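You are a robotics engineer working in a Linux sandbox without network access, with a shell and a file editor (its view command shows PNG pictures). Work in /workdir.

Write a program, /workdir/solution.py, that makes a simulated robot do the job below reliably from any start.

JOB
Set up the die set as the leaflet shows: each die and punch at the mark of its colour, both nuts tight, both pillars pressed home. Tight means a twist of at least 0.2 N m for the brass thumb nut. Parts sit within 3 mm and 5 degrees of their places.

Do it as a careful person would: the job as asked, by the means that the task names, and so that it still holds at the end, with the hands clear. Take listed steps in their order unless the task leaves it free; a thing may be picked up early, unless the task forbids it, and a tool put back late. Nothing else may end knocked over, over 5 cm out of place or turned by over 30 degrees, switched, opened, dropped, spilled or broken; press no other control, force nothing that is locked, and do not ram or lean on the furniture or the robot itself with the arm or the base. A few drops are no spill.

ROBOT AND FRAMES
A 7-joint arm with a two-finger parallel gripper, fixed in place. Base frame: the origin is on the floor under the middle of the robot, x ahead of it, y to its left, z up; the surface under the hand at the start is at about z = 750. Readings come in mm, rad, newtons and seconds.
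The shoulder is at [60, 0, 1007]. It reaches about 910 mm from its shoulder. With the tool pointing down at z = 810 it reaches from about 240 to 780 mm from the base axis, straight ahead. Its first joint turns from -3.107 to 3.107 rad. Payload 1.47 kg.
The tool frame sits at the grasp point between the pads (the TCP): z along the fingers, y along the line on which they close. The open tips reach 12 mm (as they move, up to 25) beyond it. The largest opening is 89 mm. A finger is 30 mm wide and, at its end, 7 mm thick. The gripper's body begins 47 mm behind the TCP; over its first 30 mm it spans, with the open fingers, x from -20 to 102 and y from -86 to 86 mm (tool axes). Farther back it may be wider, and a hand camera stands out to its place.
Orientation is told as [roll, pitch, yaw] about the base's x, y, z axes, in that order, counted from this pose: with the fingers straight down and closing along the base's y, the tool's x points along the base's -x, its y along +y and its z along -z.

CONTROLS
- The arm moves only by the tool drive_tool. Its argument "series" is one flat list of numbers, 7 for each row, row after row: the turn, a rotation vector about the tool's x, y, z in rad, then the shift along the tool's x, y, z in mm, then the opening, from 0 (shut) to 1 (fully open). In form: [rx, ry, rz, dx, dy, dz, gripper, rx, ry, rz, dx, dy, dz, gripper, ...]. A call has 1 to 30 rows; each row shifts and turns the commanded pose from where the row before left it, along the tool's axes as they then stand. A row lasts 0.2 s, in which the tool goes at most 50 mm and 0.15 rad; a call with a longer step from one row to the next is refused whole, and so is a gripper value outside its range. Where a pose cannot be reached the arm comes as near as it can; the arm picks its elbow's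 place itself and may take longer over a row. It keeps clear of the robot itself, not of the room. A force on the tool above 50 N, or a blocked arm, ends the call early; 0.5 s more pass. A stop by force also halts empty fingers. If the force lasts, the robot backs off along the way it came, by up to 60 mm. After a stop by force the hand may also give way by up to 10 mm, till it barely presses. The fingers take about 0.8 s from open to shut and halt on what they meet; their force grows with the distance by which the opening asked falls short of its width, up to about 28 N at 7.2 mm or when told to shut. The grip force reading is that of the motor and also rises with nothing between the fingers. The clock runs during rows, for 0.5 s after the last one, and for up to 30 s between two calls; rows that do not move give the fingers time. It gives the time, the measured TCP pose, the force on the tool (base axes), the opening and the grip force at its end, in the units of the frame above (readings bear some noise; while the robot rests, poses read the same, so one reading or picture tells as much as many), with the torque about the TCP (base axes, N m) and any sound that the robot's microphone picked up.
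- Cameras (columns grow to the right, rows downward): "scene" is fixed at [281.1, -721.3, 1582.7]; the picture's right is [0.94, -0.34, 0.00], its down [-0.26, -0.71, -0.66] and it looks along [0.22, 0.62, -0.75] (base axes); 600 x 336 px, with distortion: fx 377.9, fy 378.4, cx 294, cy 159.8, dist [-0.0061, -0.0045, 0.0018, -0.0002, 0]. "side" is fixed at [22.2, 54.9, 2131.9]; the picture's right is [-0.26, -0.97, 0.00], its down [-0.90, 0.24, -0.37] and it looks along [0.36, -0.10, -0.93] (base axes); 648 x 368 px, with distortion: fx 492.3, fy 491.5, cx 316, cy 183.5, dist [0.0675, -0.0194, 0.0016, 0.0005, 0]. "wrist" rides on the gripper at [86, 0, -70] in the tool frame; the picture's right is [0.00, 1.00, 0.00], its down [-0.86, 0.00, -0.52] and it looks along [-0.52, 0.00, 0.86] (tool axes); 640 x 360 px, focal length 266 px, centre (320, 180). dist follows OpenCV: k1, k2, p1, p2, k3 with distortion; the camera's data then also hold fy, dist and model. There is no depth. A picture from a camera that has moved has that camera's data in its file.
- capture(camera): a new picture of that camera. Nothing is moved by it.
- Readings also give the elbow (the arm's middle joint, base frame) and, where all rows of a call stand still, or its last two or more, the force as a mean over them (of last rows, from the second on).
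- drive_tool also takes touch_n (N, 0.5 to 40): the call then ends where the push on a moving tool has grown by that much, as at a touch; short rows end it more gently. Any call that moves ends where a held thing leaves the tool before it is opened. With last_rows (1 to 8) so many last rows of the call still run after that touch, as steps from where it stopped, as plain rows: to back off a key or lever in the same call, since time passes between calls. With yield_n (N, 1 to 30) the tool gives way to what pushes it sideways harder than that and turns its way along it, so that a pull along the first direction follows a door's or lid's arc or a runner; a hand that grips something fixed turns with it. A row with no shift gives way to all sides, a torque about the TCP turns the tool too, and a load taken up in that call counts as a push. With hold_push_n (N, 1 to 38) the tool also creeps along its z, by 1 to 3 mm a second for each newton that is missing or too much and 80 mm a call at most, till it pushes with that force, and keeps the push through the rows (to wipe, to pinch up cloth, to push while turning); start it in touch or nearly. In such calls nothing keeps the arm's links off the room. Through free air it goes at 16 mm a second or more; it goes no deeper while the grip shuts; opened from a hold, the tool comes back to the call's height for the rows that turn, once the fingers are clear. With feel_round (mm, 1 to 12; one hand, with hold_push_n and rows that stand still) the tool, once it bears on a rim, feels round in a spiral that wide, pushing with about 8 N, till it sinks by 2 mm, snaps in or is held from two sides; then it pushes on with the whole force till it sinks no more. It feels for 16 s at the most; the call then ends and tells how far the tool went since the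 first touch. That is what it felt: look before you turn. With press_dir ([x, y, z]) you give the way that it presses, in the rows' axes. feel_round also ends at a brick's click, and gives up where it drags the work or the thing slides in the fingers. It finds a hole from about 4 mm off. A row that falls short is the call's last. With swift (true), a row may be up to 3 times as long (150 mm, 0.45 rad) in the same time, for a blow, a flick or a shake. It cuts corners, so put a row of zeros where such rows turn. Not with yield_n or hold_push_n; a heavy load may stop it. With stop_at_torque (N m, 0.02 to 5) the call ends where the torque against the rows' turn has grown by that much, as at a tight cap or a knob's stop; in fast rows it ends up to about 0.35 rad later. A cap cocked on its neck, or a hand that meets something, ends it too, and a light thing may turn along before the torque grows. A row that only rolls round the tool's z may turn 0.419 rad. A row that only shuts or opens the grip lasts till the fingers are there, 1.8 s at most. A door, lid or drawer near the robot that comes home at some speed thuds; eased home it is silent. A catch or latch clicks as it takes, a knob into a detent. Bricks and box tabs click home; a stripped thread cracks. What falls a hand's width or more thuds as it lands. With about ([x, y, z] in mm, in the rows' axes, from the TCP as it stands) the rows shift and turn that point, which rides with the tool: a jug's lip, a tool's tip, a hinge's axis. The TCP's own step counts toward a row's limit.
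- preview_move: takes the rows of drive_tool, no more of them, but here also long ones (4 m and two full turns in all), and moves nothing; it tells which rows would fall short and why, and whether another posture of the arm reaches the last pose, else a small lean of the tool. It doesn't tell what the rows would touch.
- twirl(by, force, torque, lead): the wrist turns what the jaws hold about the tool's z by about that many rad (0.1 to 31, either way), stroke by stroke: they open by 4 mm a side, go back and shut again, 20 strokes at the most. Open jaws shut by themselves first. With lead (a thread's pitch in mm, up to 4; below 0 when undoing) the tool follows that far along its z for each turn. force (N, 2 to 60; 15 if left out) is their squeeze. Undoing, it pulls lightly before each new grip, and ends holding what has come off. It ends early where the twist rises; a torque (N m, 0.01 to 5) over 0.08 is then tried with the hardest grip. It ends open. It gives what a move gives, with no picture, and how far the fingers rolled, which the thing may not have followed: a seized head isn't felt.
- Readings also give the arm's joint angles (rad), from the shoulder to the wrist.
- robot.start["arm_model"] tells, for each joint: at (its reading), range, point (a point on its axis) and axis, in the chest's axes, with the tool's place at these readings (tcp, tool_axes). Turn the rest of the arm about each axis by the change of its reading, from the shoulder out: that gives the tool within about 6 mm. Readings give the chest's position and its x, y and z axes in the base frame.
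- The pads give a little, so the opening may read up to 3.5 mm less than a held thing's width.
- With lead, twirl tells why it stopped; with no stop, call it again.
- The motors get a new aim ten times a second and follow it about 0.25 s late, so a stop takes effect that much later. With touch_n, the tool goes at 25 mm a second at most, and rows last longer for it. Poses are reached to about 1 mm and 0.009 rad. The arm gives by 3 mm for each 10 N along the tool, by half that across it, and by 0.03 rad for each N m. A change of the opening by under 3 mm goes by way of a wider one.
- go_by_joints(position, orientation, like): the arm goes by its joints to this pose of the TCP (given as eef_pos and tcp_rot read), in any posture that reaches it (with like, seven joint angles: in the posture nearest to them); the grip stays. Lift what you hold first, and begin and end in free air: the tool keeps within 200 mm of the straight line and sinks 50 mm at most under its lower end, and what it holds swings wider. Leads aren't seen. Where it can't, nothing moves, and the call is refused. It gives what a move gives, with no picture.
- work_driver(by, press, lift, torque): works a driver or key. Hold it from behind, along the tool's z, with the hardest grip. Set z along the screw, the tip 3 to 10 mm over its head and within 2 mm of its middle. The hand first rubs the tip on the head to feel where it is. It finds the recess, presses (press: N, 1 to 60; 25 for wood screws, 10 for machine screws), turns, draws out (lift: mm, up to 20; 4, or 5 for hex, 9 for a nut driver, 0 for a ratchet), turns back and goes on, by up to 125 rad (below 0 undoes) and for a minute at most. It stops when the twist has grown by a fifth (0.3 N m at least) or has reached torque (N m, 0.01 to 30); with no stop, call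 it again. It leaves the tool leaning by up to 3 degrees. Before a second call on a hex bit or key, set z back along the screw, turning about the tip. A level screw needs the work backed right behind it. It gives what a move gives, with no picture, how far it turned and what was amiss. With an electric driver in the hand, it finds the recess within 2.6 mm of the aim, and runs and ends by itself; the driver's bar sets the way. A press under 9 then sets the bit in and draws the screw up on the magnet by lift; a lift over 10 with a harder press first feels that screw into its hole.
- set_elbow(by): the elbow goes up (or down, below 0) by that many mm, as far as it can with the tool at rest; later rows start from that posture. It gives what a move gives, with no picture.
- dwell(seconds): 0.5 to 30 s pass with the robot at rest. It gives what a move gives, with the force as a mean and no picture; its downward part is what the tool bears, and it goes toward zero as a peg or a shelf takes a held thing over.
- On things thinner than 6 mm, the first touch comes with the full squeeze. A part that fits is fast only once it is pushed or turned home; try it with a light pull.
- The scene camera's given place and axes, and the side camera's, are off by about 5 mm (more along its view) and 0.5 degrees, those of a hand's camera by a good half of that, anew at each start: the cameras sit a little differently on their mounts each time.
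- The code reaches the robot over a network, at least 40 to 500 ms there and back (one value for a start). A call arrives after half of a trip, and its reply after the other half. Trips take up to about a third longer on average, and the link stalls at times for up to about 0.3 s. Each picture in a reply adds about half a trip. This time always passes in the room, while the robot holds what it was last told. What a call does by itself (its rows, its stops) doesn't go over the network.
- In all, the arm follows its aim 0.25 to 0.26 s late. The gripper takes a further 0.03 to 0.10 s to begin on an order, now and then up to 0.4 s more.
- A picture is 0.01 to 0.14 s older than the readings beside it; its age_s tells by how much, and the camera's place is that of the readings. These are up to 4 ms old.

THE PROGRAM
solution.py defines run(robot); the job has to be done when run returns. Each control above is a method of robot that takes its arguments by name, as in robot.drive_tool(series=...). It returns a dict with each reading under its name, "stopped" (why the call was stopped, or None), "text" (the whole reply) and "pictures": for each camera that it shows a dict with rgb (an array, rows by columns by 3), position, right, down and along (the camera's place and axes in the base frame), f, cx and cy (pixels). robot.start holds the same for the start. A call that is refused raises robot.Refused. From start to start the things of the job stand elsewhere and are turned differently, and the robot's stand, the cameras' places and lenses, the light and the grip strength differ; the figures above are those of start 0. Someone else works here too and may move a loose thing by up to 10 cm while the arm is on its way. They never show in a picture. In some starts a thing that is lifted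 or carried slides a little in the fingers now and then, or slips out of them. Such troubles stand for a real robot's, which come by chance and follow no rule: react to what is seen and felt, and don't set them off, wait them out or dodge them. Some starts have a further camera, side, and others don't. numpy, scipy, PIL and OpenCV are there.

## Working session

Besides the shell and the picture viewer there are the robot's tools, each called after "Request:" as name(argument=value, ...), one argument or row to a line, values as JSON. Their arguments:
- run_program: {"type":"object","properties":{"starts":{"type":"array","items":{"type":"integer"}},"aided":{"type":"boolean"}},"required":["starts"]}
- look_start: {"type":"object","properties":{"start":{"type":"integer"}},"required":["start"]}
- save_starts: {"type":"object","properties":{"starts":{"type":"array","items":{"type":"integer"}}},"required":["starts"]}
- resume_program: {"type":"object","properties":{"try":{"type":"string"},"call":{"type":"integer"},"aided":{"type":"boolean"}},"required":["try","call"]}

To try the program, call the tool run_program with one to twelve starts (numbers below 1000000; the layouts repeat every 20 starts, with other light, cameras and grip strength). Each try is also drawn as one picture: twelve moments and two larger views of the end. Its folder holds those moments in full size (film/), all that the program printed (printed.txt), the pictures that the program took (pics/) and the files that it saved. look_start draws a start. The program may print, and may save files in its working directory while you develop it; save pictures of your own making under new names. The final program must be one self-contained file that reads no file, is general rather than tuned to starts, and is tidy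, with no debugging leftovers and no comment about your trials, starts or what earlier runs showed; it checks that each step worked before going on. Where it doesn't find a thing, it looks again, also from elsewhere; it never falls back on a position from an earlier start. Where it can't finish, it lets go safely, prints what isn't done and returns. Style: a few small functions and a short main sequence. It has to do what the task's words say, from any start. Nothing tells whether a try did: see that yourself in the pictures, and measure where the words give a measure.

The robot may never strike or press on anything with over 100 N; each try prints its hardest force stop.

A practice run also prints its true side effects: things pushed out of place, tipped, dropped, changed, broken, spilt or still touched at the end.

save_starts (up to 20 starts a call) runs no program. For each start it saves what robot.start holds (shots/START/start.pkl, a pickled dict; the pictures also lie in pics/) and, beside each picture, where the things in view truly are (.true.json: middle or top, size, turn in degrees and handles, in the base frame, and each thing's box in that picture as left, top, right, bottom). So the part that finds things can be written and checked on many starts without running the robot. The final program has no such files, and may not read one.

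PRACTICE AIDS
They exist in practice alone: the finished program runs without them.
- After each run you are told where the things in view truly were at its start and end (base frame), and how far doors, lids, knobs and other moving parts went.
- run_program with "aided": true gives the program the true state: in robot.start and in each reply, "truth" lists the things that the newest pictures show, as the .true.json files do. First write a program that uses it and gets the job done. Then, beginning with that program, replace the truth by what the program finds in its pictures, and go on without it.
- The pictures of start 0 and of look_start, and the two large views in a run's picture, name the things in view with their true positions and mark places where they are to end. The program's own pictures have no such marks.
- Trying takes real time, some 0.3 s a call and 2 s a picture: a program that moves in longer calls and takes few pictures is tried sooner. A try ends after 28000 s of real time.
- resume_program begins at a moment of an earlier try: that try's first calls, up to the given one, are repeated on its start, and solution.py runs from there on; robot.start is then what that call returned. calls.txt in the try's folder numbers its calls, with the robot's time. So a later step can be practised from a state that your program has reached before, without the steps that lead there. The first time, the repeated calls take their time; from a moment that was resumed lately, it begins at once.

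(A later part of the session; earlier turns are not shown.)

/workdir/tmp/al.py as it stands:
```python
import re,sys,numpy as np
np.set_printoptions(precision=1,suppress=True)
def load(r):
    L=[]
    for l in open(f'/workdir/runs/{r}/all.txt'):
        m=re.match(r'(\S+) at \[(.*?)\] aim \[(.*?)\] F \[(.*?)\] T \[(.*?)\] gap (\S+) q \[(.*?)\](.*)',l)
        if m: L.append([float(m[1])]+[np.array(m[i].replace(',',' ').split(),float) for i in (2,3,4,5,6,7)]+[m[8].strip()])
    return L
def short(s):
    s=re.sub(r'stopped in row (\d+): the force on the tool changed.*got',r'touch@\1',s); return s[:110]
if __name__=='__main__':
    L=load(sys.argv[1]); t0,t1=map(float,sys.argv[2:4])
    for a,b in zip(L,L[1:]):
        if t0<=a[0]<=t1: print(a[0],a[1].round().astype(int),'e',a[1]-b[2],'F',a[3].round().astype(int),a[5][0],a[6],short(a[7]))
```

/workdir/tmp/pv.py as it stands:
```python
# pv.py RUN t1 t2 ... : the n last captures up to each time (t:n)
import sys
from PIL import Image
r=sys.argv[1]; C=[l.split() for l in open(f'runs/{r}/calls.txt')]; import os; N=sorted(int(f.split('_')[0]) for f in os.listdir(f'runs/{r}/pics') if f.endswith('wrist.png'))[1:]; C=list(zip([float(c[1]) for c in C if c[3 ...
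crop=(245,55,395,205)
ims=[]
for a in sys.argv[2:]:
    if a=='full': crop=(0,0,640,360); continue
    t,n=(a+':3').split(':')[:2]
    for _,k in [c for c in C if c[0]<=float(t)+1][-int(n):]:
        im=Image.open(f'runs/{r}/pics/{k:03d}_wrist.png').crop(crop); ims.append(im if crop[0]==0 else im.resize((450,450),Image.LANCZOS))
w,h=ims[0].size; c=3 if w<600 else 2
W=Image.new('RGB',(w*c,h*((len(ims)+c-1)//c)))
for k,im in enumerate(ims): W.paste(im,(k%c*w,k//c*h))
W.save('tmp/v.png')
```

Request:
run_program(
  starts=[100,101,102,103,104,105,106,107,108,109],
)

```text
start 100: the program ran to its end; ended at 2144 s after 899 calls; force stops 0; side effects: none; picture: runs/026_start100/film.png
truly, at the start (base frame, mm): red die middle [478.0, 194.0, 777.0], turned 62.0 degrees; stripper sleeve middle [748.0, 326.0, 762.0], turned -49.0 degrees; red punch middle [666.0, 170.0, 771.0], turned -23.0 degrees; yellow die middle [488.0, 75.0, 777.0], turned -6.0 degrees; stripper sleeve middle [742.0, 113.0, 774.0], turned 130.0 degrees; yellow punch middle [581.0, 328.0, 776.0], turned -116.0 degrees; green die middle [430.0, 251.0, 762.0], turned 90.0 degrees; stripper sleeve middle [644.0, 221.0, 774.0], turned -15.0 degrees; green punch middle [673.0, 104.0, 788.0], turned 75.0 degrees; blue die middle [544.0, 159.0, 777.0], turned -168.0 degrees; stripper sleeve middle [684.0, 317.0, 762.0], turned 65.0 degrees; blue punch middle [697.0, 215.0, 788.0], turned -90.0 degrees; guide plate middle [524.0, -377.0, 778.0], turned -90.0 degrees; spacer ring middle [432.0, -378.0, 759.0], turned 30.0 degrees; spacer ring middle [446.0, -164.0, 759.0], turned -55.0 degrees; striker plate middle [524.0, -95.0, 791.0], turned -90.0 degrees
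truly, at the end (base frame, mm): red die middle [662.0, -41.0, 783.0], turned -2.0 degrees; stripper sleeve middle [662.0, -42.0, 828.0], turned -55.0 degrees; red punch middle [663.0, -41.0, 827.0], turned -136.0 degrees; yellow die middle [662.0, -77.0, 783.0], turned -96.0 degrees; stripper sleeve middle [662.0, -77.0, 828.0], turned -163.0 degrees; yellow punch middle [662.0, -77.0, 827.0], turned 3.0 degrees; green die middle [662.0, -113.0, 783.0], turned 135.0 degrees; stripper sleeve middle [662.0, -113.0, 828.0], turned -82.0 degrees; green punch middle [662.0, -113.0, 827.0], turned 5.0 degrees; blue die middle [662.0, -149.0, 783.0], turned 116.0 degrees; stripper sleeve middle [663.0, -149.0, 828.0], turned -114.0 degrees; blue punch middle [662.0, -149.0, 827.0], turned -166.0 degrees; guide plate middle [663.0, -95.0, 812.0], turned -90.0 degrees; spacer ring middle [662.0, -7.0, 795.0], turned -57.0 degrees; spacer ring middle [662.0, -183.0, 795.0], turned 25.0 degrees; striker plate middle [662.0, -96.0, 875.0], turned -90.0 degrees
The die set is put together.

start 101: the program ran to its end; ended at 1823 s after 890 calls; force stops 0; side effects: none; picture: runs/026_start101/film.png
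truly, at the start (base frame, mm): red die middle [474.0, 359.0, 777.0], turned 79.0 degrees; stripper sleeve middle [499.0, 476.0, 762.0], turned -96.0 degrees; red punch middle [629.0, 327.0, 771.0], turned 14.0 degrees; yellow die middle [441.0, 245.0, 762.0], turned -89.0 degrees; stripper sleeve middle [738.0, 399.0, 774.0], turned -175.0 degrees; yellow punch middle [690.0, 452.0, 788.0], turned -54.0 degrees; green die middle [580.0, 450.0, 777.0], turned -83.0 degrees; stripper sleeve middle [446.0, 86.0, 762.0], turned 119.0 degrees; green punch middle [673.0, 258.0, 788.0], turned -36.0 degrees; blue die middle [508.0, 315.0, 777.0], turned -74.0 degrees; stripper sleeve middle [440.0, 313.0, 762.0], turned 156.0 degrees; blue punch middle [675.0, 362.0, 788.0], turned 28.0 degrees; guide plate middle [524.0, -227.0, 778.0], turned -90.0 degrees; spacer ring middle [442.0, -40.0, 759.0], turned 94.0 degrees; spacer ring middle [747.0, -98.0, 771.0], turned 93.0 degrees; striker plate middle [524.0, 55.0, 791.0], turned -90.0 degrees
truly, at the end (base frame, mm): red die middle [662.0, 109.0, 783.0], turned -7.0 degrees; stripper sleeve middle [662.0, 73.0, 828.0], turned 94.0 degrees; red punch middle [662.0, 109.0, 827.0], turned -171.0 degrees; yellow die middle [662.0, 73.0, 783.0], turned 2.0 degrees; stripper sleeve middle [662.0, 109.0, 828.0], turned 114.0 degrees; yellow punch middle [663.0, 73.0, 827.0], turned -144.0 degrees; green die middle [662.0, 37.0, 783.0], turned -165.0 degrees; stripper sleeve middle [663.0, 36.0, 828.0], turned -180.0 degrees; green punch middle [662.0, 37.0, 827.0], turned 35.0 degrees; blue die middle [662.0, 1.0, 783.0], turned -157.0 degrees; stripper sleeve middle [662.0, 1.0, 828.0], turned 67.0 degrees; blue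 punch middle [662.0, 1.0, 827.0], turned -81.0 degrees; guide plate middle [663.0, 55.0, 812.0], turned -90.0 degrees; spacer ring middle [662.0, -33.0, 795.0], turned 174.0 degrees; spacer ring middle [662.0, 143.0, 795.0], turned 23.0 degrees; striker plate middle [662.0, 55.0, 875.0], turned 90.0 degrees
red die: the grip missed
The die set is put together.

start 102: the program ran to its end; ended at 1938 s after 896 calls; force stops 0; side effects: none; picture: runs/026_start102/film.png
truly, at the start (base frame, mm): red die middle [475.0, 277.0, 777.0], turned 166.0 degrees; stripper sleeve middle [675.0, 425.0, 762.0], turned -78.0 degrees; red punch middle [697.0, 260.0, 788.0], turned -90.0 degrees; yellow die middle [442.0, 150.0, 765.0], turned -163.0 degrees; stripper sleeve middle [743.0, 213.0, 774.0], turned -44.0 degrees; yellow punch middle [578.0, 419.0, 776.0], turned 93.0 degrees; green die middle [481.0, 378.0, 777.0], turned -146.0 degrees; stripper sleeve middle [473.0, 316.0, 774.0], turned -94.0 degrees; green punch middle [697.0, 205.0, 788.0], turned -90.0 degrees; blue die middle [527.0, 260.0, 777.0], turned -90.0 degrees; stripper sleeve middle [781.0, 411.0, 762.0], turned -123.0 degrees; blue punch middle [697.0, 315.0, 788.0], turned -90.0 degrees; guide plate middle [524.0, -277.0, 778.0], turned -90.0 degrees; spacer ring middle [767.0, -225.0, 759.0], turned 37.0 degrees; spacer ring middle [446.0, -167.0, 759.0], turned 8.0 degrees; striker plate middle [524.0, 5.0, 791.0], turned -90.0 degrees
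truly, at the end (base frame, mm): red die middle [662.0, 59.0, 783.0], turned 169.0 degrees; stripper sleeve middle [663.0, -13.0, 828.0], turned 136.0 degrees; red punch middle [662.0, 59.0, 827.0], turned -108.0 degrees; yellow die middle [663.0, 23.0, 783.0], turned 114.0 degrees; stripper sleeve middle [662.0, 23.0, 828.0], turned 23.0 degrees; yellow punch middle [663.0, 23.0, 827.0], turned 17.0 degrees; green die middle [662.0, -13.0, 783.0], turned 134.0 degrees; stripper sleeve middle [663.0, -49.0, 828.0], turned 2.0 degrees; green punch middle [662.0, -13.0, 827.0], turned -165.0 degrees; blue die middle [662.0, -49.0, 783.0], turned -174.0 degrees; stripper sleeve middle [662.0, 59.0, 828.0], turned 121.0 degrees; blue punch middle [662.0, -49.0, 827.0], turned 178.0 degrees; guide plate middle [663.0, 5.0, 812.0], turned -90.0 degrees; spacer ring middle [662.0, -84.0, 795.0], turned -36.0 degrees; spacer ring middle [663.0, 93.0, 795.0], turned -73.0 degrees; striker plate middle [662.0, 5.0, 875.0], turned 90.0 degrees
pillar: it is not fast
The die set is put together.

start 103: the program ran to its end; ended at 1932 s after 924 calls; force stops 0; side effects: none; picture: runs/026_start103/film.png
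truly, at the start (base frame, mm): red die middle [563.0, 199.0, 777.0], turned 51.0 degrees; stripper sleeve middle [581.0, -107.0, 774.0], turned 89.0 degrees; red punch middle [697.0, 160.0, 788.0], turned -90.0 degrees; yellow die middle [472.0, 62.0, 777.0], turned 67.0 degrees; stripper sleeve middle [579.0, 24.0, 774.0], turned 71.0 degrees; yellow punch middle [628.0, 333.0, 764.0], turned 171.0 degrees; green die middle [562.0, 326.0, 765.0], turned 178.0 degrees; stripper sleeve middle [766.0, 324.0, 760.0], turned 150.0 degrees; green punch middle [723.0, 112.0, 788.0], turned -121.0 degrees; blue die middle [534.0, 134.0, 777.0], turned -113.0 degrees; stripper sleeve middle [535.0, 83.0, 774.0], turned -86.0 degrees; blue punch middle [652.0, 189.0, 788.0], turned 89.0 degrees; guide plate middle [524.0, -377.0, 778.0], turned -90.0 degrees; spacer ring middle [751.0, -355.0, 771.0], turned 65.0 degrees; spacer ring middle [476.0, -45.0, 771.0], turned 5.0 degrees; striker plate middle [524.0, -95.0, 791.0], turned -90.0 degrees
truly, at the end (base frame, mm): red die middle [662.0, -41.0, 783.0], turned -10.0 degrees; stripper sleeve middle [662.0, -113.0, 828.0], turned 10.0 degrees; red punch middle [662.0, -41.0, 827.0], turned -163.0 degrees; yellow die middle [662.0, -77.0, 783.0], turned -13.0 degrees; stripper sleeve middle [662.0, -77.0, 828.0], turned -25.0 degrees; yellow punch middle [662.0, -77.0, 827.0], turned -166.0 degrees; green die middle [662.0, -114.0, 783.0], turned 100.0 degrees; stripper sleeve middle [662.0, -149.0, 828.0], turned -93.0 degrees; green punch middle [662.0, -113.0, 827.0], turned 155.0 degrees; blue die middle [662.0, -149.0, 783.0], turned 168.0 degrees; stripper sleeve middle [662.0, -41.0, 828.0], turned -175.0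 degrees; blue punch middle [662.0, -149.0, 827.0], turned 13.0 degrees; guide plate middle [662.0, -96.0, 812.0], turned -90.0 degrees; spacer ring middle [662.0, -8.0, 795.0], turned 68.0 degrees; spacer ring middle [662.0, -183.0, 795.0], turned -72.0 degrees; striker plate middle [662.0, -96.0, 875.0], turned -90.0 degrees
sleeve: stopped in row 16: the held thing left the tool; the commanded pose is now the measured one
The die set is put together.

start 104: the program ran to its end; ended at 1867 s after 867 calls; force stops 0; side effects: none; picture: runs/026_start104/film.png
truly, at the start (base frame, mm): red die middle [582.0, 230.0, 777.0], turned -50.0 degrees; stripper sleeve middle [450.0, 126.0, 762.0], turned -65.0 degrees; red punch middle [784.0, 184.0, 776.0], turned -108.0 degrees; yellow die middle [576.0, 6.0, 777.0], turned 32.0 degrees; stripper sleeve middle [581.0, 145.0, 774.0], turned 56.0 degrees; yellow punch middle [756.0, 265.0, 788.0], turned -17.0 degrees; green die middle [489.0, 274.0, 777.0], turned 0.0 degrees; stripper sleeve middle [457.0, 328.0, 762.0], turned 22.0 degrees; green punch middle [689.0, 76.0, 788.0], turned -154.0 degrees; blue die middle [507.0, 155.0, 777.0], turned 129.0 degrees; stripper sleeve middle [616.0, 82.0, 774.0], turned -148.0 degrees; blue punch middle [735.0, 221.0, 788.0], turned 20.0 degrees; guide plate middle [524.0, -377.0, 778.0], turned -90.0 degrees; spacer ring middle [525.0, -69.0, 771.0], turned -166.0 degrees; spacer ring middle [736.0, -215.0, 771.0], turned -104.0 degrees; striker plate middle [429.0, -97.0, 777.0], turned 81.0 degrees
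truly, at the end (base frame, mm): red die middle [662.0, -41.0, 783.0], turned -109.0 degrees; stripper sleeve middle [662.0, -149.0, 828.0], turned -156.0 degrees; red punch middle [662.0, -41.0, 827.0], turned -140.0 degrees; yellow die middle [663.0, -77.0, 783.0], turned 101.0 degrees; stripper sleeve middle [662.0, -41.0, 828.0], turned -53.0 degrees; yellow punch middle [662.0, -77.0, 827.0], turned -122.0 degrees; green die middle [662.0, -113.0, 783.0], turned -85.0 degrees; stripper sleeve middle [662.0, -78.0, 828.0], turned -17.0 degrees; green punch middle [663.0, -114.0, 827.0], turned 102.0 degrees; blue die middle [662.0, -150.0, 783.0], turned 51.0 degrees; stripper sleeve middle [662.0, -113.0, 828.0], turned -146.0 degrees; blue punch middle [662.0, -149.0, 827.0], turned -70.0 degrees; guide plate middle [662.0, -96.0, 812.0], turned -90.0 degrees; spacer ring middle [663.0, -7.0, 795.0], turned 102.0 degrees; spacer ring middle [662.0, -184.0, 795.0], turned 175.0 degrees; striker plate middle [662.0, -95.0, 875.0], turned -90.0 degrees
striker plate: the fingers met something
The die set is put together.

start 105: the program ran to its end; ended at 1826 s after 881 calls; force stops 0; side effects: none; picture: runs/026_start105/film.png
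truly, at the start (base frame, mm): red die middle [567.0, 248.0, 777.0], turned -16.0 degrees; stripper sleeve middle [738.0, 252.0, 774.0], turned -138.0 degrees; red punch middle [645.0, 166.0, 771.0], turned 62.0 degrees; yellow die middle [499.0, 127.0, 777.0], turned 105.0 degrees; stripper sleeve middle [581.0, 41.0, 774.0], turned 98.0 degrees; yellow punch middle [587.0, 299.0, 788.0], turned 102.0 degrees; green die middle [544.0, 388.0, 765.0], turned 166.0 degrees; stripper sleeve middle [769.0, 299.0, 762.0], turned 5.0 degrees; green punch middle [730.0, 134.0, 788.0], turned 17.0 degrees; blue die middle [431.0, 225.0, 762.0], turned 90.0 degrees; stripper sleeve middle [725.0, 367.0, 762.0], turned -100.0 degrees; blue punch middle [658.0, 278.0, 788.0], turned 45.0 degrees; guide plate middle [524.0, -327.0, 778.0], turned -90.0 degrees; spacer ring middle [731.0, -242.0, 771.0], turned -177.0 degrees; spacer ring middle [445.0, -341.0, 759.0], turned 84.0 degrees; striker plate middle [524.0, -45.0, 791.0], turned -90.0 degrees
truly, at the end (base frame, mm): red die middle [663.0, 9.0, 783.0], turned -73.0 degrees; stripper sleeve middle [662.0, 8.0, 828.0], turned 142.0 degrees; red punch middle [662.0, 8.0, 827.0], turned -21.0 degrees; yellow die middle [662.0, -27.0, 783.0], turned 22.0 degrees; stripper sleeve middle [662.0, -63.0, 828.0], turned 22.0 degrees; yellow punch middle [663.0, -27.0, 827.0], turned 20.0 degrees; green die middle [662.0, -64.0, 783.0], turned 84.0 degrees; stripper sleeve middle [662.0, -27.0, 828.0], turned -69.0 degrees; green punch middle [662.0, -63.0, 827.0], turned -58.0 degrees; blue die middle [662.0, -99.0, 783.0], turned 81.0 degrees; stripper sleeve middle [662.0, -99.0, 828.0], turned 100.0 degrees; blue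 punch middle [663.0, -99.0, 827.0], turned -36.0 degrees; guide plate middle [662.0, -46.0, 812.0], turned -90.0 degrees; spacer ring middle [663.0, -133.0, 795.0], turned 157.0 degrees; spacer ring middle [662.0, 43.0, 795.0], turned 23.0 degrees; striker plate middle [662.0, -45.0, 875.0], turned -90.0 degrees
The die set is put together.

start 106: the program ran to its end; ended at 2628 s after 1258 calls; force stops 0; side effects: none; picture: runs/026_start106/film.png
truly, at the start (base frame, mm): red die middle [531.0, 244.0, 777.0], turned -91.0 degrees; stripper sleeve middle [591.0, 200.0, 774.0], turned 48.0 degrees; red punch middle [667.0, 166.0, 771.0], turned 3.0 degrees; yellow die middle [437.0, 74.0, 762.0], turned -88.0 degrees; stripper sleeve middle [692.0, 374.0, 762.0], turned 61.0 degrees; yellow punch middle [623.0, 380.0, 764.0], turned -114.0 degrees; green die middle [602.0, 303.0, 777.0], turned -85.0 degrees; stripper sleeve middle [507.0, 162.0, 774.0], turned 73.0 degrees; green punch middle [726.0, 148.0, 788.0], turned -142.0 degrees; blue die middle [441.0, 186.0, 763.0], turned -89.0 degrees; stripper sleeve middle [643.0, 307.0, 774.0], turned -180.0 degrees; blue punch middle [657.0, 246.0, 788.0], turned 11.0 degrees; guide plate middle [524.0, -327.0, 778.0], turned -90.0 degrees; spacer ring middle [449.0, -86.0, 759.0], turned 74.0 degrees; spacer ring middle [475.0, -133.0, 771.0], turned 172.0 degrees; striker plate middle [524.0, -45.0, 791.0], turned -90.0 degrees
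truly, at the end (base frame, mm): red die middle [663.0, 9.0, 783.0], turned -24.0 degrees; stripper sleeve middle [662.0, -28.0, 828.0], turned -57.0 degrees; red punch middle [670.0, 298.0, 771.0], turned -7.0 degrees; yellow die middle [662.0, -28.0, 783.0], turned 59.0 degrees; stripper sleeve middle [662.0, -99.0, 828.0], turned -93.0 degrees; yellow punch middle [663.0, -27.0, 827.0], turned -111.0 degrees; green die middle [662.0, -64.0, 783.0], turned -169.0 degrees; stripper sleeve middle [663.0, 8.0, 828.0], turned -15.0 degrees; green punch middle [662.0, -63.0, 827.0], turned 140.0 degrees; blue die middle [662.0, -99.0, 783.0], turned -54.0 degrees; stripper sleeve middle [662.0, -63.0, 828.0], turned 107.0 degrees; blue punch middle [662.0, -100.0, 827.0], turned 6.0 degrees; guide plate middle [662.0, -46.0, 812.0], turned -90.0 degrees; striker plate middle [524.0, -45.0, 791.0], turned -90.0 degrees; brass thumb nut middle [662.0, -133.0, 823.0], turned -118.0 degrees; guide pillar middle [663.0, 77.0, 826.0], turned 178.0 degrees
nut: the grip missed
red punch: the grip missed
red punch: the grip missed
red punch: stopped in row 3: the held thing left the tool; the commanded pose is now the measured one
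red punch: the grip missed
red punch: the grip missed
red punch: stopped in row 3: the held thing left the tool; the commanded pose is now the measured one
red punch: the grip missed
red punch: the grip missed
red punch: stopped in row 4: the held thing left the tool; the commanded pose is now the measured one
Not done: red punch, striker plate

start 107: the program ran to its end; ended at 2688 s after 1193 calls; force stops 0; side effects: none; picture: runs/026_start107/film.png
truly, at the start (base frame, mm): red die middle [527.0, 315.0, 777.0], turned -90.0 degrees; stripper sleeve middle [429.0, 211.0, 762.0], turned -80.0 degrees; red punch middle [697.0, 260.0, 788.0], turned -90.0 degrees; yellow die middle [498.0, 218.0, 777.0], turned -110.0 degrees; stripper sleeve middle [683.0, 422.0, 760.0], turned -177.0 degrees; yellow punch middle [775.0, 408.0, 759.0], turned -57.0 degrees; green die middle [544.0, 432.0, 763.0], turned -180.0 degrees; stripper sleeve middle [447.0, 62.0, 762.0], turned -113.0 degrees; green punch middle [691.0, 181.0, 788.0], turned -11.0 degrees; blue die middle [433.0, 279.0, 762.0], turned 90.0 degrees; stripper sleeve middle [645.0, 385.0, 774.0], turned -7.0 degrees; blue punch middle [753.0, 323.0, 788.0], turned -150.0 degrees; guide plate middle [524.0, -277.0, 778.0], turned -90.0 degrees; spacer ring middle [737.0, -231.0, 771.0], turned -88.0 degrees; spacer ring middle [575.0, -276.0, 771.0], turned 116.0 degrees; striker plate middle [431.0, -42.0, 781.0], turned 20.0 degrees
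truly, at the end (base frame, mm): red die middle [662.0, 59.0, 783.0], turned -149.0 degrees; stripper sleeve middle [663.0, 60.0, 828.0], turned 26.0 degrees; red punch middle [663.0, 60.0, 827.0], turned 164.0 degrees; yellow die middle [662.0, 23.0, 783.0], turned 170.0 degrees; stripper sleeve middle [662.0, -13.0, 828.0], turned -89.0 degrees; yellow punch middle [663.0, 23.0, 827.0], turned -102.0 degrees; green die middle [662.0, -13.0, 783.0], turned -14.0 degrees; stripper sleeve middle [663.0, -49.0, 828.0], turned 168.0 degrees; green punch middle [663.0, -13.0, 827.0], turned -110.0 degrees; blue die middle [662.0, -49.0, 783.0], turned 70.0 degrees; stripper sleeve middle [663.0, 23.0, 828.0], turned -125.0 degrees; blue punch middle [662.0, -49.0, 827.0], turned 33.0 degrees; guide plate middle [663.0, 5.0, 812.0], turned -90.0 degrees; spacer ring middle [662.0, 93.0, 795.0], turned -4.0 degrees; spacer ring middle [662.0, -82.0, 795.0], turned 22.0 degrees; striker plate middle [662.0, 5.0, 875.0], turned -90.0 degrees
guide plate: stopped in row 9: the held thing left the tool; the commanded pose is now the measured one
blue punch: stopped in row 9: the held thing left the tool; the commanded pose is now the measured one
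striker plate: stopped in row 10: the held thing left the tool; the commanded pose is now the measured one
The die set is put together.

start 108: the program ran to its end; ended at 1832 s after 850 calls; force stops 0; side effects: none; picture: runs/026_start108/film.png
truly, at the start (base frame, mm): red die middle [631.0, 268.0, 777.0], turned -42.0 degrees; stripper sleeve middle [549.0, -163.0, 774.0], turned 30.0 degrees; red punch middle [651.0, 163.0, 771.0], turned -144.0 degrees; yellow die middle [554.0, 139.0, 777.0], turned 20.0 degrees; stripper sleeve middle [439.0, 138.0, 762.0], turned -132.0 degrees; yellow punch middle [697.0, 363.0, 776.0], turned 138.0 degrees; green die middle [568.0, 349.0, 777.0], turned -179.0 degrees; stripper sleeve middle [644.0, 325.0, 774.0], turned -170.0 degrees; green punch middle [740.0, 138.0, 788.0], turned 69.0 degrees; blue die middle [527.0, 210.0, 777.0], turned -90.0 degrees; stripper sleeve middle [750.0, 302.0, 774.0], turned -147.0 degrees; blue punch middle [788.0, 227.0, 776.0], turned -93.0 degrees; guide plate middle [524.0, -327.0, 778.0], turned -90.0 degrees; spacer ring middle [435.0, -8.0, 759.0], turned 74.0 degrees; spacer ring middle [661.0, -272.0, 771.0], turned 111.0 degrees; striker plate middle [457.0, -86.0, 782.0], turned 10.0 degrees
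truly, at the end (base frame, mm): red die middle [663.0, 9.0, 783.0], turned -99.0 degrees; stripper sleeve middle [663.0, 8.0, 828.0], turned 99.0 degrees; red punch middle [662.0, 8.0, 827.0], turned 40.0 degrees; yellow die middle [663.0, -27.0, 783.0], turned -61.0 degrees; stripper sleeve middle [662.0, -27.0, 828.0], turned 152.0 degrees; yellow punch middle [662.0, -27.0, 827.0], turned 31.0 degrees; green die middle [663.0, -63.0, 783.0], turned 101.0 degrees; stripper sleeve middle [662.0, -99.0, 828.0], turned -84.0 degrees; green punch middle [662.0, -63.0, 827.0], turned -19.0 degrees; blue die middle [663.0, -99.0, 783.0], turned -167.0 degrees; stripper sleeve middle [662.0, -63.0, 828.0], turned -100.0 degrees; blue punch middle [662.0, -99.0, 827.0], turned -42.0 degrees; guide plate middle [662.0, -45.0, 812.0], turned -90.0 degrees; spacer ring middle [663.0, 44.0, 795.0], turned -16.0 degrees; spacer ring middle [663.0, -133.0, 795.0], turned 30.0 degrees; striker plate middle [662.0, -45.0, 875.0], turned -90.0 degrees
guide plate: stopped in row 10: the held thing left the tool; the commanded pose is now the measured one
The die set is put together.

start 109: the program ran to its end; ended at 2244 s after 1125 calls; force stops 0; side effects: none; picture: runs/026_start109/film.png
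truly, at the start (base frame, mm): red die middle [527.0, 215.0, 777.0], turned -90.0 degrees; stripper sleeve middle [781.0, 238.0, 760.0], turned 91.0 degrees; red punch middle [646.0, 177.0, 771.0], turned -84.0 degrees; yellow die middle [469.0, 119.0, 777.0], turned -162.0 degrees; stripper sleeve middle [479.0, 169.0, 774.0], turned -113.0 degrees; yellow punch middle [749.0, 337.0, 776.0], turned 178.0 degrees; green die middle [479.0, 241.0, 777.0], turned 127.0 degrees; stripper sleeve middle [581.0, 10.0, 774.0], turned -85.0 degrees; green punch middle [724.0, 96.0, 788.0], turned 103.0 degrees; blue die middle [527.0, 160.0, 777.0], turned -90.0 degrees; stripper sleeve middle [645.0, 287.0, 774.0], turned 142.0 degrees; blue punch middle [662.0, 224.0, 788.0], turned -152.0 degrees; guide plate middle [524.0, -377.0, 778.0], turned -90.0 degrees; spacer ring middle [655.0, -278.0, 771.0], turned -167.0 degrees; spacer ring middle [474.0, -151.0, 771.0], turned 107.0 degrees; striker plate middle [524.0, -95.0, 791.0], turned -90.0 degrees
truly, at the end (base frame, mm): red die middle [663.0, -41.0, 783.0], turned -158.0 degrees; stripper sleeve middle [662.0, -149.0, 828.0], turned 2.0 degrees; red punch middle [663.0, -41.0, 827.0], turned 151.0 degrees; yellow die middle [663.0, -77.0, 783.0], turned 91.0 degrees; stripper sleeve middle [662.0, -113.0, 828.0], turned 168.0 degrees; yellow punch middle [662.0, -77.0, 827.0], turned -136.0 degrees; green die middle [662.0, -114.0, 783.0], turned 44.0 degrees; stripper sleeve middle [662.0, -77.0, 828.0], turned -140.0 degrees; green punch middle [662.0, -113.0, 827.0], turned 21.0 degrees; blue die middle [662.0, -150.0, 783.0], turned -168.0 degrees; stripper sleeve middle [663.0, -41.0, 828.0], turned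 -112.0 degrees; blue punch middle [662.0, -149.0, 827.0], turned 169.0 degrees; guide plate middle [662.0, -95.0, 812.0], turned -90.0 degrees; spacer ring middle [663.0, -184.0, 795.0], turned 100.0 degrees; spacer ring middle [662.0, -7.0, 795.0], turned 15.0 degrees; striker plate middle [662.0, -95.0, 875.0], turned -90.0 degrees
yellow die: stopped in row 12: the held thing left the tool; the commanded pose is now the measured one
nut: stopped in row 10: the held thing left the tool; the commanded pose is now the measured one
nut: stopped in row 5: the held thing left the tool; the commanded pose is now the measured one
sleeve: the fingers met something
blue punch: stopped in row 20: the held thing left the tool; the commanded pose is now the measured one
The die set is put together.
```

```bash
cd /workdir; cp -r dev tmp/dev_bak26; grep -n "red punch" runs/026_start106/log.txt | head -1; awk '/red punch/{f=1} f' runs/026_start106/log.txt | grep -A4 "red punch inspect" | cut -c1-170 | head -80; cat tmp/tr.sh tmp/lg.sh
```

```text
153:  round red punch 0.75
[1797s p143 cpu188 wall2837] red punch inspect [  4.6 237.1  16.6] tilt 79
  round blue punch 0.89
[1815s p146 cpu193 wall2854] blue punch inspect [ -4.9 291.   12. ] tilt 0
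  plan 0.4 w 23.4 pitch 0.0 lean 0.0 0.0 to [  0. -54.  51.] 1.0
   at take 1824.0 [ 0.3 -0.6  1.1] F [-0.1  0.3 -0.1] gap 30.2  
--
[1860s p149 cpu195 wall2908] red punch inspect [  4.6 237.1  16.6] tilt 79
  plan 14.1 w 52.4 pitch 90.0 lean 11.0 11.0 to [-120.   225.7   16.6] 0.2
   at take 1871.5 [-0.7 -0.1  0.5] F [ 0.4 -0.1  0.6] gap 59.4  
TROUBLE red punch the grip missed
   trouble 1875.8 [ -0.4 213.6  54.9] F [0.  0.1 0.1] gap 58.6  
--
[1907s p155 cpu198 wall2956] red punch inspect [  6.1 253.2  16.6] tilt 79
  plan 14.1 w 52.4 pitch 90.0 lean 11.0 11.0 to [-120.   235.7   16.6] 0.2
   at take 1919.2 [0.4 0.3 1.1] F [ 0.8 -0.8 -0.9] gap 59.1  
TROUBLE red punch the grip missed
   trouble 1923.5 [  0.5 230.   54.4] F [-0.2  0.1  0. ] gap 60.1  
--
[2031s p177 cpu209 wall3055] red punch inspect [  8.  268.8  16.6] tilt 79
  plan 14.1 w 52.4 pitch 90.0 lean 11.0 11.0 to [-120.   245.7   16.6] 0.2
   at take 2043.3 [-0.5 -0.2  0.3] F [-0.7 -0.3 -0.1] gap 60.1  
TROUBLE red punch stopped in row 3: the held thing left the tool; the commanded pose is now the measured one
   trouble 2047.2 [ -1.7 247.3  58.6] F [-1.4 -0.3  0.9] gap 0.0  
--
[2205s p195 cpu220 wall3234] red punch inspect [  8.3 278.   16.6] tilt 79
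  plan 14.8 w 52.4 pitch 90.0 lean 11.0 11.0 to [-120.   255.7   16.6] 0.2
   at take 2217.1 [0.6 0.8 0. ] F [-0.1 -0.4 -0.9] gap 60.0  
TROUBLE red punch the grip missed
   trouble 2220.5 [  1.  256.6  54.7] F [0.  0.2 0.3] gap 59.0  
--
[2251s p201 cpu224 wall3275] red punch inspect [  9.5 295.   16.6] tilt 79
  plan 15.5 w 52.4 pitch 90.0 lean 11.0 11.0 to [-120.   275.7   16.6] 0.2
   at take 2262.1 [0.1 0.9 0. ] F [-0.1  0.3 -0.2] gap 59.6  
TROUBLE red punch the grip missed
   trouble 2266.0 [  0.8 276.4  54.8] F [-0.   0.  -0.1] gap 59.7  
--
[2357s p220 cpu235 wall3365] red punch inspect [ 11.3 314.8  16.6] tilt 79
  plan 16.9 w 52.4 pitch 90.0 lean 11.0 11.0 to [-120.   295.7   16.6] 0.2
   at take 2368.6 [ 0.9 -0.2  0.8] F [-0.3 -0.1 -0.4] gap 59.1  
TROUBLE red punch stopped in row 3: the held thing left the tool; the commanded pose is now the measured one
   trouble 2372.5 [ -3.9 294.9  58.5] F [0.1 0.8 1. ] gap 0.0  
--
[2388s p223 cpu237 wall3398] red punch inspect [ 14.4 323.9  16.6] tilt 79
   roll [-23.6   4.5  -0. ] 2399.4 [ 0.4 -0.4 -0.6] F [-0.7 -0.3  1.4] gap 0.0 stopped in row 15: the force on the tool changed by as much as was ask 
   rolled 2403.2 [-23.1   3.8  -2.5] F [-0.9  0.   0.5] gap 0.0  
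  round red punch 0.8
[2419s p226 cpu239 wall3436] red punch inspect [ 14.1 324.   16.6] tilt 79
   roll [-23.6   4.3  -0. ] 2430.3 [ 0.8 -0.2 -0.5] F [0.  0.4 0. ] gap 0.0 stopped in row 15: the force on the tool changed by as much as was ask 
   rolled 2433.9 [-22.5   4.3  -2. ] F [ 0.4 -0.2  1.3] gap 0.0  
  round red punch 0.75
[2448s p229 cpu242 wall3474] red punch inspect [  7.  325.8  16.6] tilt 79
  plan 14.2 w 52.4 pitch 90.0 lean 11.0 11.0 to [-120.   305.7   16.6] 0.2
   at take 2459.3 [-0.8 -0.2  0.2] F [ 0.1  0.1 -0.4] gap 59.3  
TROUBLE red punch the grip missed
   trouble 2464.1 [ -0.3 299.6  55.3] F [-0.4  0.   0.2] gap 59.3  
--
[2480s p232 cpu244 wall3506] red punch inspect [  7.9 339.6  16.6] tilt 79
  plan 15.2 w 52.4 pitch 90.0 lean 11.0 11.0 to [-120.   315.7   16.6] 0.2
   at take 2491.2 [-0.3 -0.   1. ] F [ 0.8  0.2 -0.1] gap 59.7  
TROUBLE red punch the grip missed
   trouble 2495.1 [ -0.1 319.7  54.8] F [-0.4  0.1  0.1] gap 60.0  
--
[2606s p254 cpu257 wall3612] red punch inspect [ 10.7 358.   16.6] tilt 79
  plan 16.5 w 52.4 pitch 90.0 lean 11.0 11.0 to [-120.   335.7   16.6] 0.2
   at take 2616.7 [-0.   0.1  0.5] F [ 0.3 -0.1  1. ] gap 59.8  
TROUBLE red punch stopped in row 4: the held thing left the tool; the commanded pose is now the measured one
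   trouble 2620.7 [ -3.5 336.7  58.9] F [ 0.1 -0.2  1.5] gap 0.0  
#!/bin/bash
# tr.sh run pattern before after
grep -B${3:-4} -A${4:-1} -E "TROUBLE.*$2" runs/$1/log.txt | sed -e 's/ cpu[0-9]* wall[0-9]*//; s/stopped in row \([0-9]*\): the force on the tool changed.*/touch@\1/; s/stopped in row 10: it sank.*; /sank /; s/  */ /g' | cut -c1-170
#!/bin/bash
# lg.sh run t0 t1
awk -v a=$2 -v b=$3 '/^\[/{t=substr($1,2)+0} t>=a&&t<=b' runs/$1/log.txt | sed -e 's/ cpu[0-9]* wall[0-9]*//; s/stopped in row \([0-9]*\): the force on the tool changed.*/touch@\1/; s/stopped in row 10: it sank.*; /sank /; s/the tool went since the first touch//; s/  */ /g' | grep -v '^ trouble' | cut -c1-150
```

```bash
cd /workdir; python3 tmp/pv.py 026_start106 1860:3 2251:3; python3 tmp/al.py 026_start106 1868 1877; for r in 021_start66 018_start42 ; do grep -A7 "red punch inspect" runs/$r/log.txt | cut -c1-150| head -30; done; echo; grep -h -A3 "w 52.4\|w 30 \|w 24 \|w 18 \| w 14 pitch 90" runs/01[89]*/log.txt runs/02[136]*/log.txt | grep -E "plan|TROUBLE" | cut -c1-90 | head -50
```

```text
1868.8 [ -5 222  83] e [-0.7 -0.3 -0.1] F [0 0 0] 59.8 [ 0.3  0.7  0.1  1.4 -0.3  1.1  0.4] 
1871.5 [ -5 215  44] e [-0.7  0.   0.5] F [0 0 1] 59.4 [ 0.3  0.7  0.1  1.5 -0.3  1.   0.4] 
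1873.6 [ -1 213  55] e [ 3.4 -1.9 11.5] F [-4 -3 11] 14.1 [ 0.3  0.7  0.1  1.5 -0.3  1.   0.4] 
1875.8 [  0 214  55] e [ 3.8 -1.5 11.5] F [0 0 0] 58.6 [ 0.3  0.7  0.1  1.5 -0.3  1.   0.4] 
[1829s p138 cpu118 wall2436] red punch inspect [  4.6 237.3  16.6] tilt 79
  round blue punch 0.87
[1850s p141 cpu124 wall2456] blue punch inspect [ -4.8 290.9  12.8] tilt 0
  plan 0.4 w 23.4 pitch 0.0 lean 0.0 0.0 to [  0. -54.  51.] 1.0
   at take 1860.7 [0.1 0.3 0.4] F [ 0.   0.2 -0.4] gap 30.1  
   down 1879.0 [0.2 0.  0.8] F [0.6 0.2 0.6] gap 23.5 stopped in row 22: the force on the tool changed by as much as was ask 
  round red punch 0.76
[1901s p144 cpu126 wall2520] red punch inspect [  4.6 237.2  16.6] tilt 79
  plan 14.1 w 52.4 pitch 90.0 lean 11.0 11.0 to [-120.   225.7   16.6] 0.2
   at take 1913.7 [-0.4 -0.4 -0. ] F [ 0.1 -0.4 -0.3] gap 59.4  
TROUBLE red punch the grip missed
   trouble 1918.1 [ -3.3 213.8  49.9] F [-0.4 -0.6  3.5] gap 59.0  
  round red punch 0.58
[1936s p147 cpu128 wall2563] red punch inspect [ 44.1 217.9   4.4] tilt 60
  plan 5.8 w 23.4 pitch 50.0 lean 10.0 50.0 to [ 0. 54. 51.] 1.0
   at take 1947.8 [ 0.2 -0.3  2.4] F [0.  0.5 0.3] gap 30.7 stopped in row 10: the force on the tool changed by as much as was ask 
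TROUBLE red punch the grip missed
   trouble 1951.9 [-11.  200.5  51.2] F [-0.3  0.1  0.2] gap 30.8  
  round red punch 0.8
[2068s p166 cpu135 wall2674] red punch inspect [ -5.7 248.7  16.6] tilt 79
  plan 15.0 w 12 pitch 90.0 lean 11.0 11.0 to [-120.   235.7   16.6] 0.2
   at take 2083.9 [ 0.  -1.7 -0.9] F [ 1.3 -0.3  0.8] gap 18.9  
   down 2097.4 [-0.5  1.1  0.1] F [0.  0.8 0.4] gap 11.6 stopped in row 8: the force on the tool changed by as much as was aske 
  round red punch 0.83
[2121s p169 cpu138 wall2729] red punch inspect [-122.3  236.6   16.6] tilt 79
  plan 3.5 w 23.4 pitch 25.0 lean 54.0 25.0 to [ 0. 54. 51.] 1.0
   at take 2133.9 [-0.3 -1.2 -0.1] F [ 0.   0.9 -0.3] gap 30.1  
   down 2151.8 [ 0.5 -0.3  7. ] F [-2.5 -1.   0.2] gap 23.5 stopped in row 19: the force on the tool changed by as much as was ask 
   pushed 2155.8 [ 0.2 -0.4  7. ] F [-1.3 -1.3  1.2] gap 23.5  
   felt 2160.8 [ 0.1 -0.7 -0.2] F [-0.5  0.6 -0.2] gap 23.5  
[1833s p204 cpu136 wall1725] red punch inspect [ 35.1 255.   12. ] tilt 0 true[-0.1  0.1 -0.5] 0
  plan 0.5 w 23.4 pitch 5.0 lean 5.0 5.0 to [ 0. 54. 51.] 1.0
  before grip 0.91 [-0.2 -0.2  0. ]
   at take 1841.7 [ 2.5 -2.1 -3. ] F [ 0.2  0.  -0.7] gap 30.7  
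TROUBLE red punch the fingers met something
   trouble 1841.7 [ 35.9 252.4  75.8] F [ 0.2  0.  -0.7] gap 30.7  
  round red punch 0.98
[1857s p208 cpu138 wall1742] red punch inspect [ 35. 255.  12.] tilt 0 true[-0.1  0.1 -0.5] 0
  plan 0.5 w 23.4 pitch 5.0 lean 5.0 5.0 to [ 0. 54. 51.] 1.0
  before grip 0.91 [-0.1  0.1  0. ]
   at take 1865.6 [ 2.2 -2.4 -2. ] F [0.1 0.1 0.6] gap 30.2  
TROUBLE red punch the fingers met something
   trouble 1865.6 [ 35.6 251.9  76.8] F [0.1 0.1 0.6] gap 30.2  
  round red punch 0.97
[1957s p228 cpu145 wall1833] red punch inspect [ 35.  254.9  12. ] tilt 0 true[-0.   0.2 -0.5] 0
  plan 0.5 w 23.4 pitch 5.0 lean 5.0 5.0 to [ 0. 54. 51.] 1.0
  before grip 0.91 [ 0.1 -0.2  0. ]
   at take 1965.7 [ 2.2 -0.7 -3.6] F [ 0.9 -0.3  0.4] gap 30.3  
TROUBLE red punch the fingers met something
   trouble 1965.7 [ 35.6 253.4  75.2] F [ 0.9 -0.3  0.4] gap 30.3  
  round yellow punch 0.96
[1981s p232 cpu146 wall1859] yellow punch inspect [-84.1 414.    0. ] tilt 0 true[-0.   0.1 -0.5] 0

  plan 17.2 w 52.4 pitch 90.0 lean 11.0 11.0 to [-120.   225.7   16.6] 0.2
  plan 12.6 w 18 pitch 90.0 lean 30.0 0.0 to [-120.   249.    22.2] 0.0
  plan 11.7 w 30 pitch 90.0 lean 0.0 0.0 to [-120.   185.    24.6] 0.0
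  plan 14.1 w 52.4 pitch 90.0 lean 11.0 11.0 to [-120.   225.7   16.6] 0.2
TROUBLE red punch the grip missed
  plan 10.7 w 14 pitch 90.0 lean 10.0 0.0 to [-100.  -332.    21.9] 0.0
TROUBLE pillar the grip missed
  plan 13.4 w 18 pitch 90.0 lean 20.0 0.0 to [-120.   249.    22.2] 0.0
  plan 14.1 w 52.4 pitch 90.0 lean 11.0 11.0 to [-120.   225.7   16.6] 0.2
TROUBLE red punch the grip missed
  plan 14.1 w 52.4 pitch 90.0 lean 11.0 11.0 to [-120.   235.7   16.6] 0.2
TROUBLE red punch the grip missed
  plan 14.1 w 52.4 pitch 90.0 lean 11.0 11.0 to [-120.   245.7   16.6] 0.2
TROUBLE red punch stopped in row 3: the held thing left the tool; the commanded pose is no
  plan 14.8 w 52.4 pitch 90.0 lean 11.0 11.0 to [-120.   255.7   16.6] 0.2
TROUBLE red punch the grip missed
  plan 15.5 w 52.4 pitch 90.0 lean 11.0 11.0 to [-120.   275.7   16.6] 0.2
TROUBLE red punch the grip missed
  plan 16.9 w 52.4 pitch 90.0 lean 11.0 11.0 to [-120.   295.7   16.6] 0.2
TROUBLE red punch stopped in row 3: the held thing left the tool; the commanded pose is no
  plan 14.2 w 52.4 pitch 90.0 lean 11.0 11.0 to [-120.   305.7   16.6] 0.2
TROUBLE red punch the grip missed
  plan 15.2 w 52.4 pitch 90.0 lean 11.0 11.0 to [-120.   315.7   16.6] 0.2
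TROUBLE red punch the grip missed
  plan 16.5 w 52.4 pitch 90.0 lean 11.0 11.0 to [-120.   335.7   16.6] 0.2
TROUBLE red punch stopped in row 4: the held thing left the tool; the commanded pose is no
```

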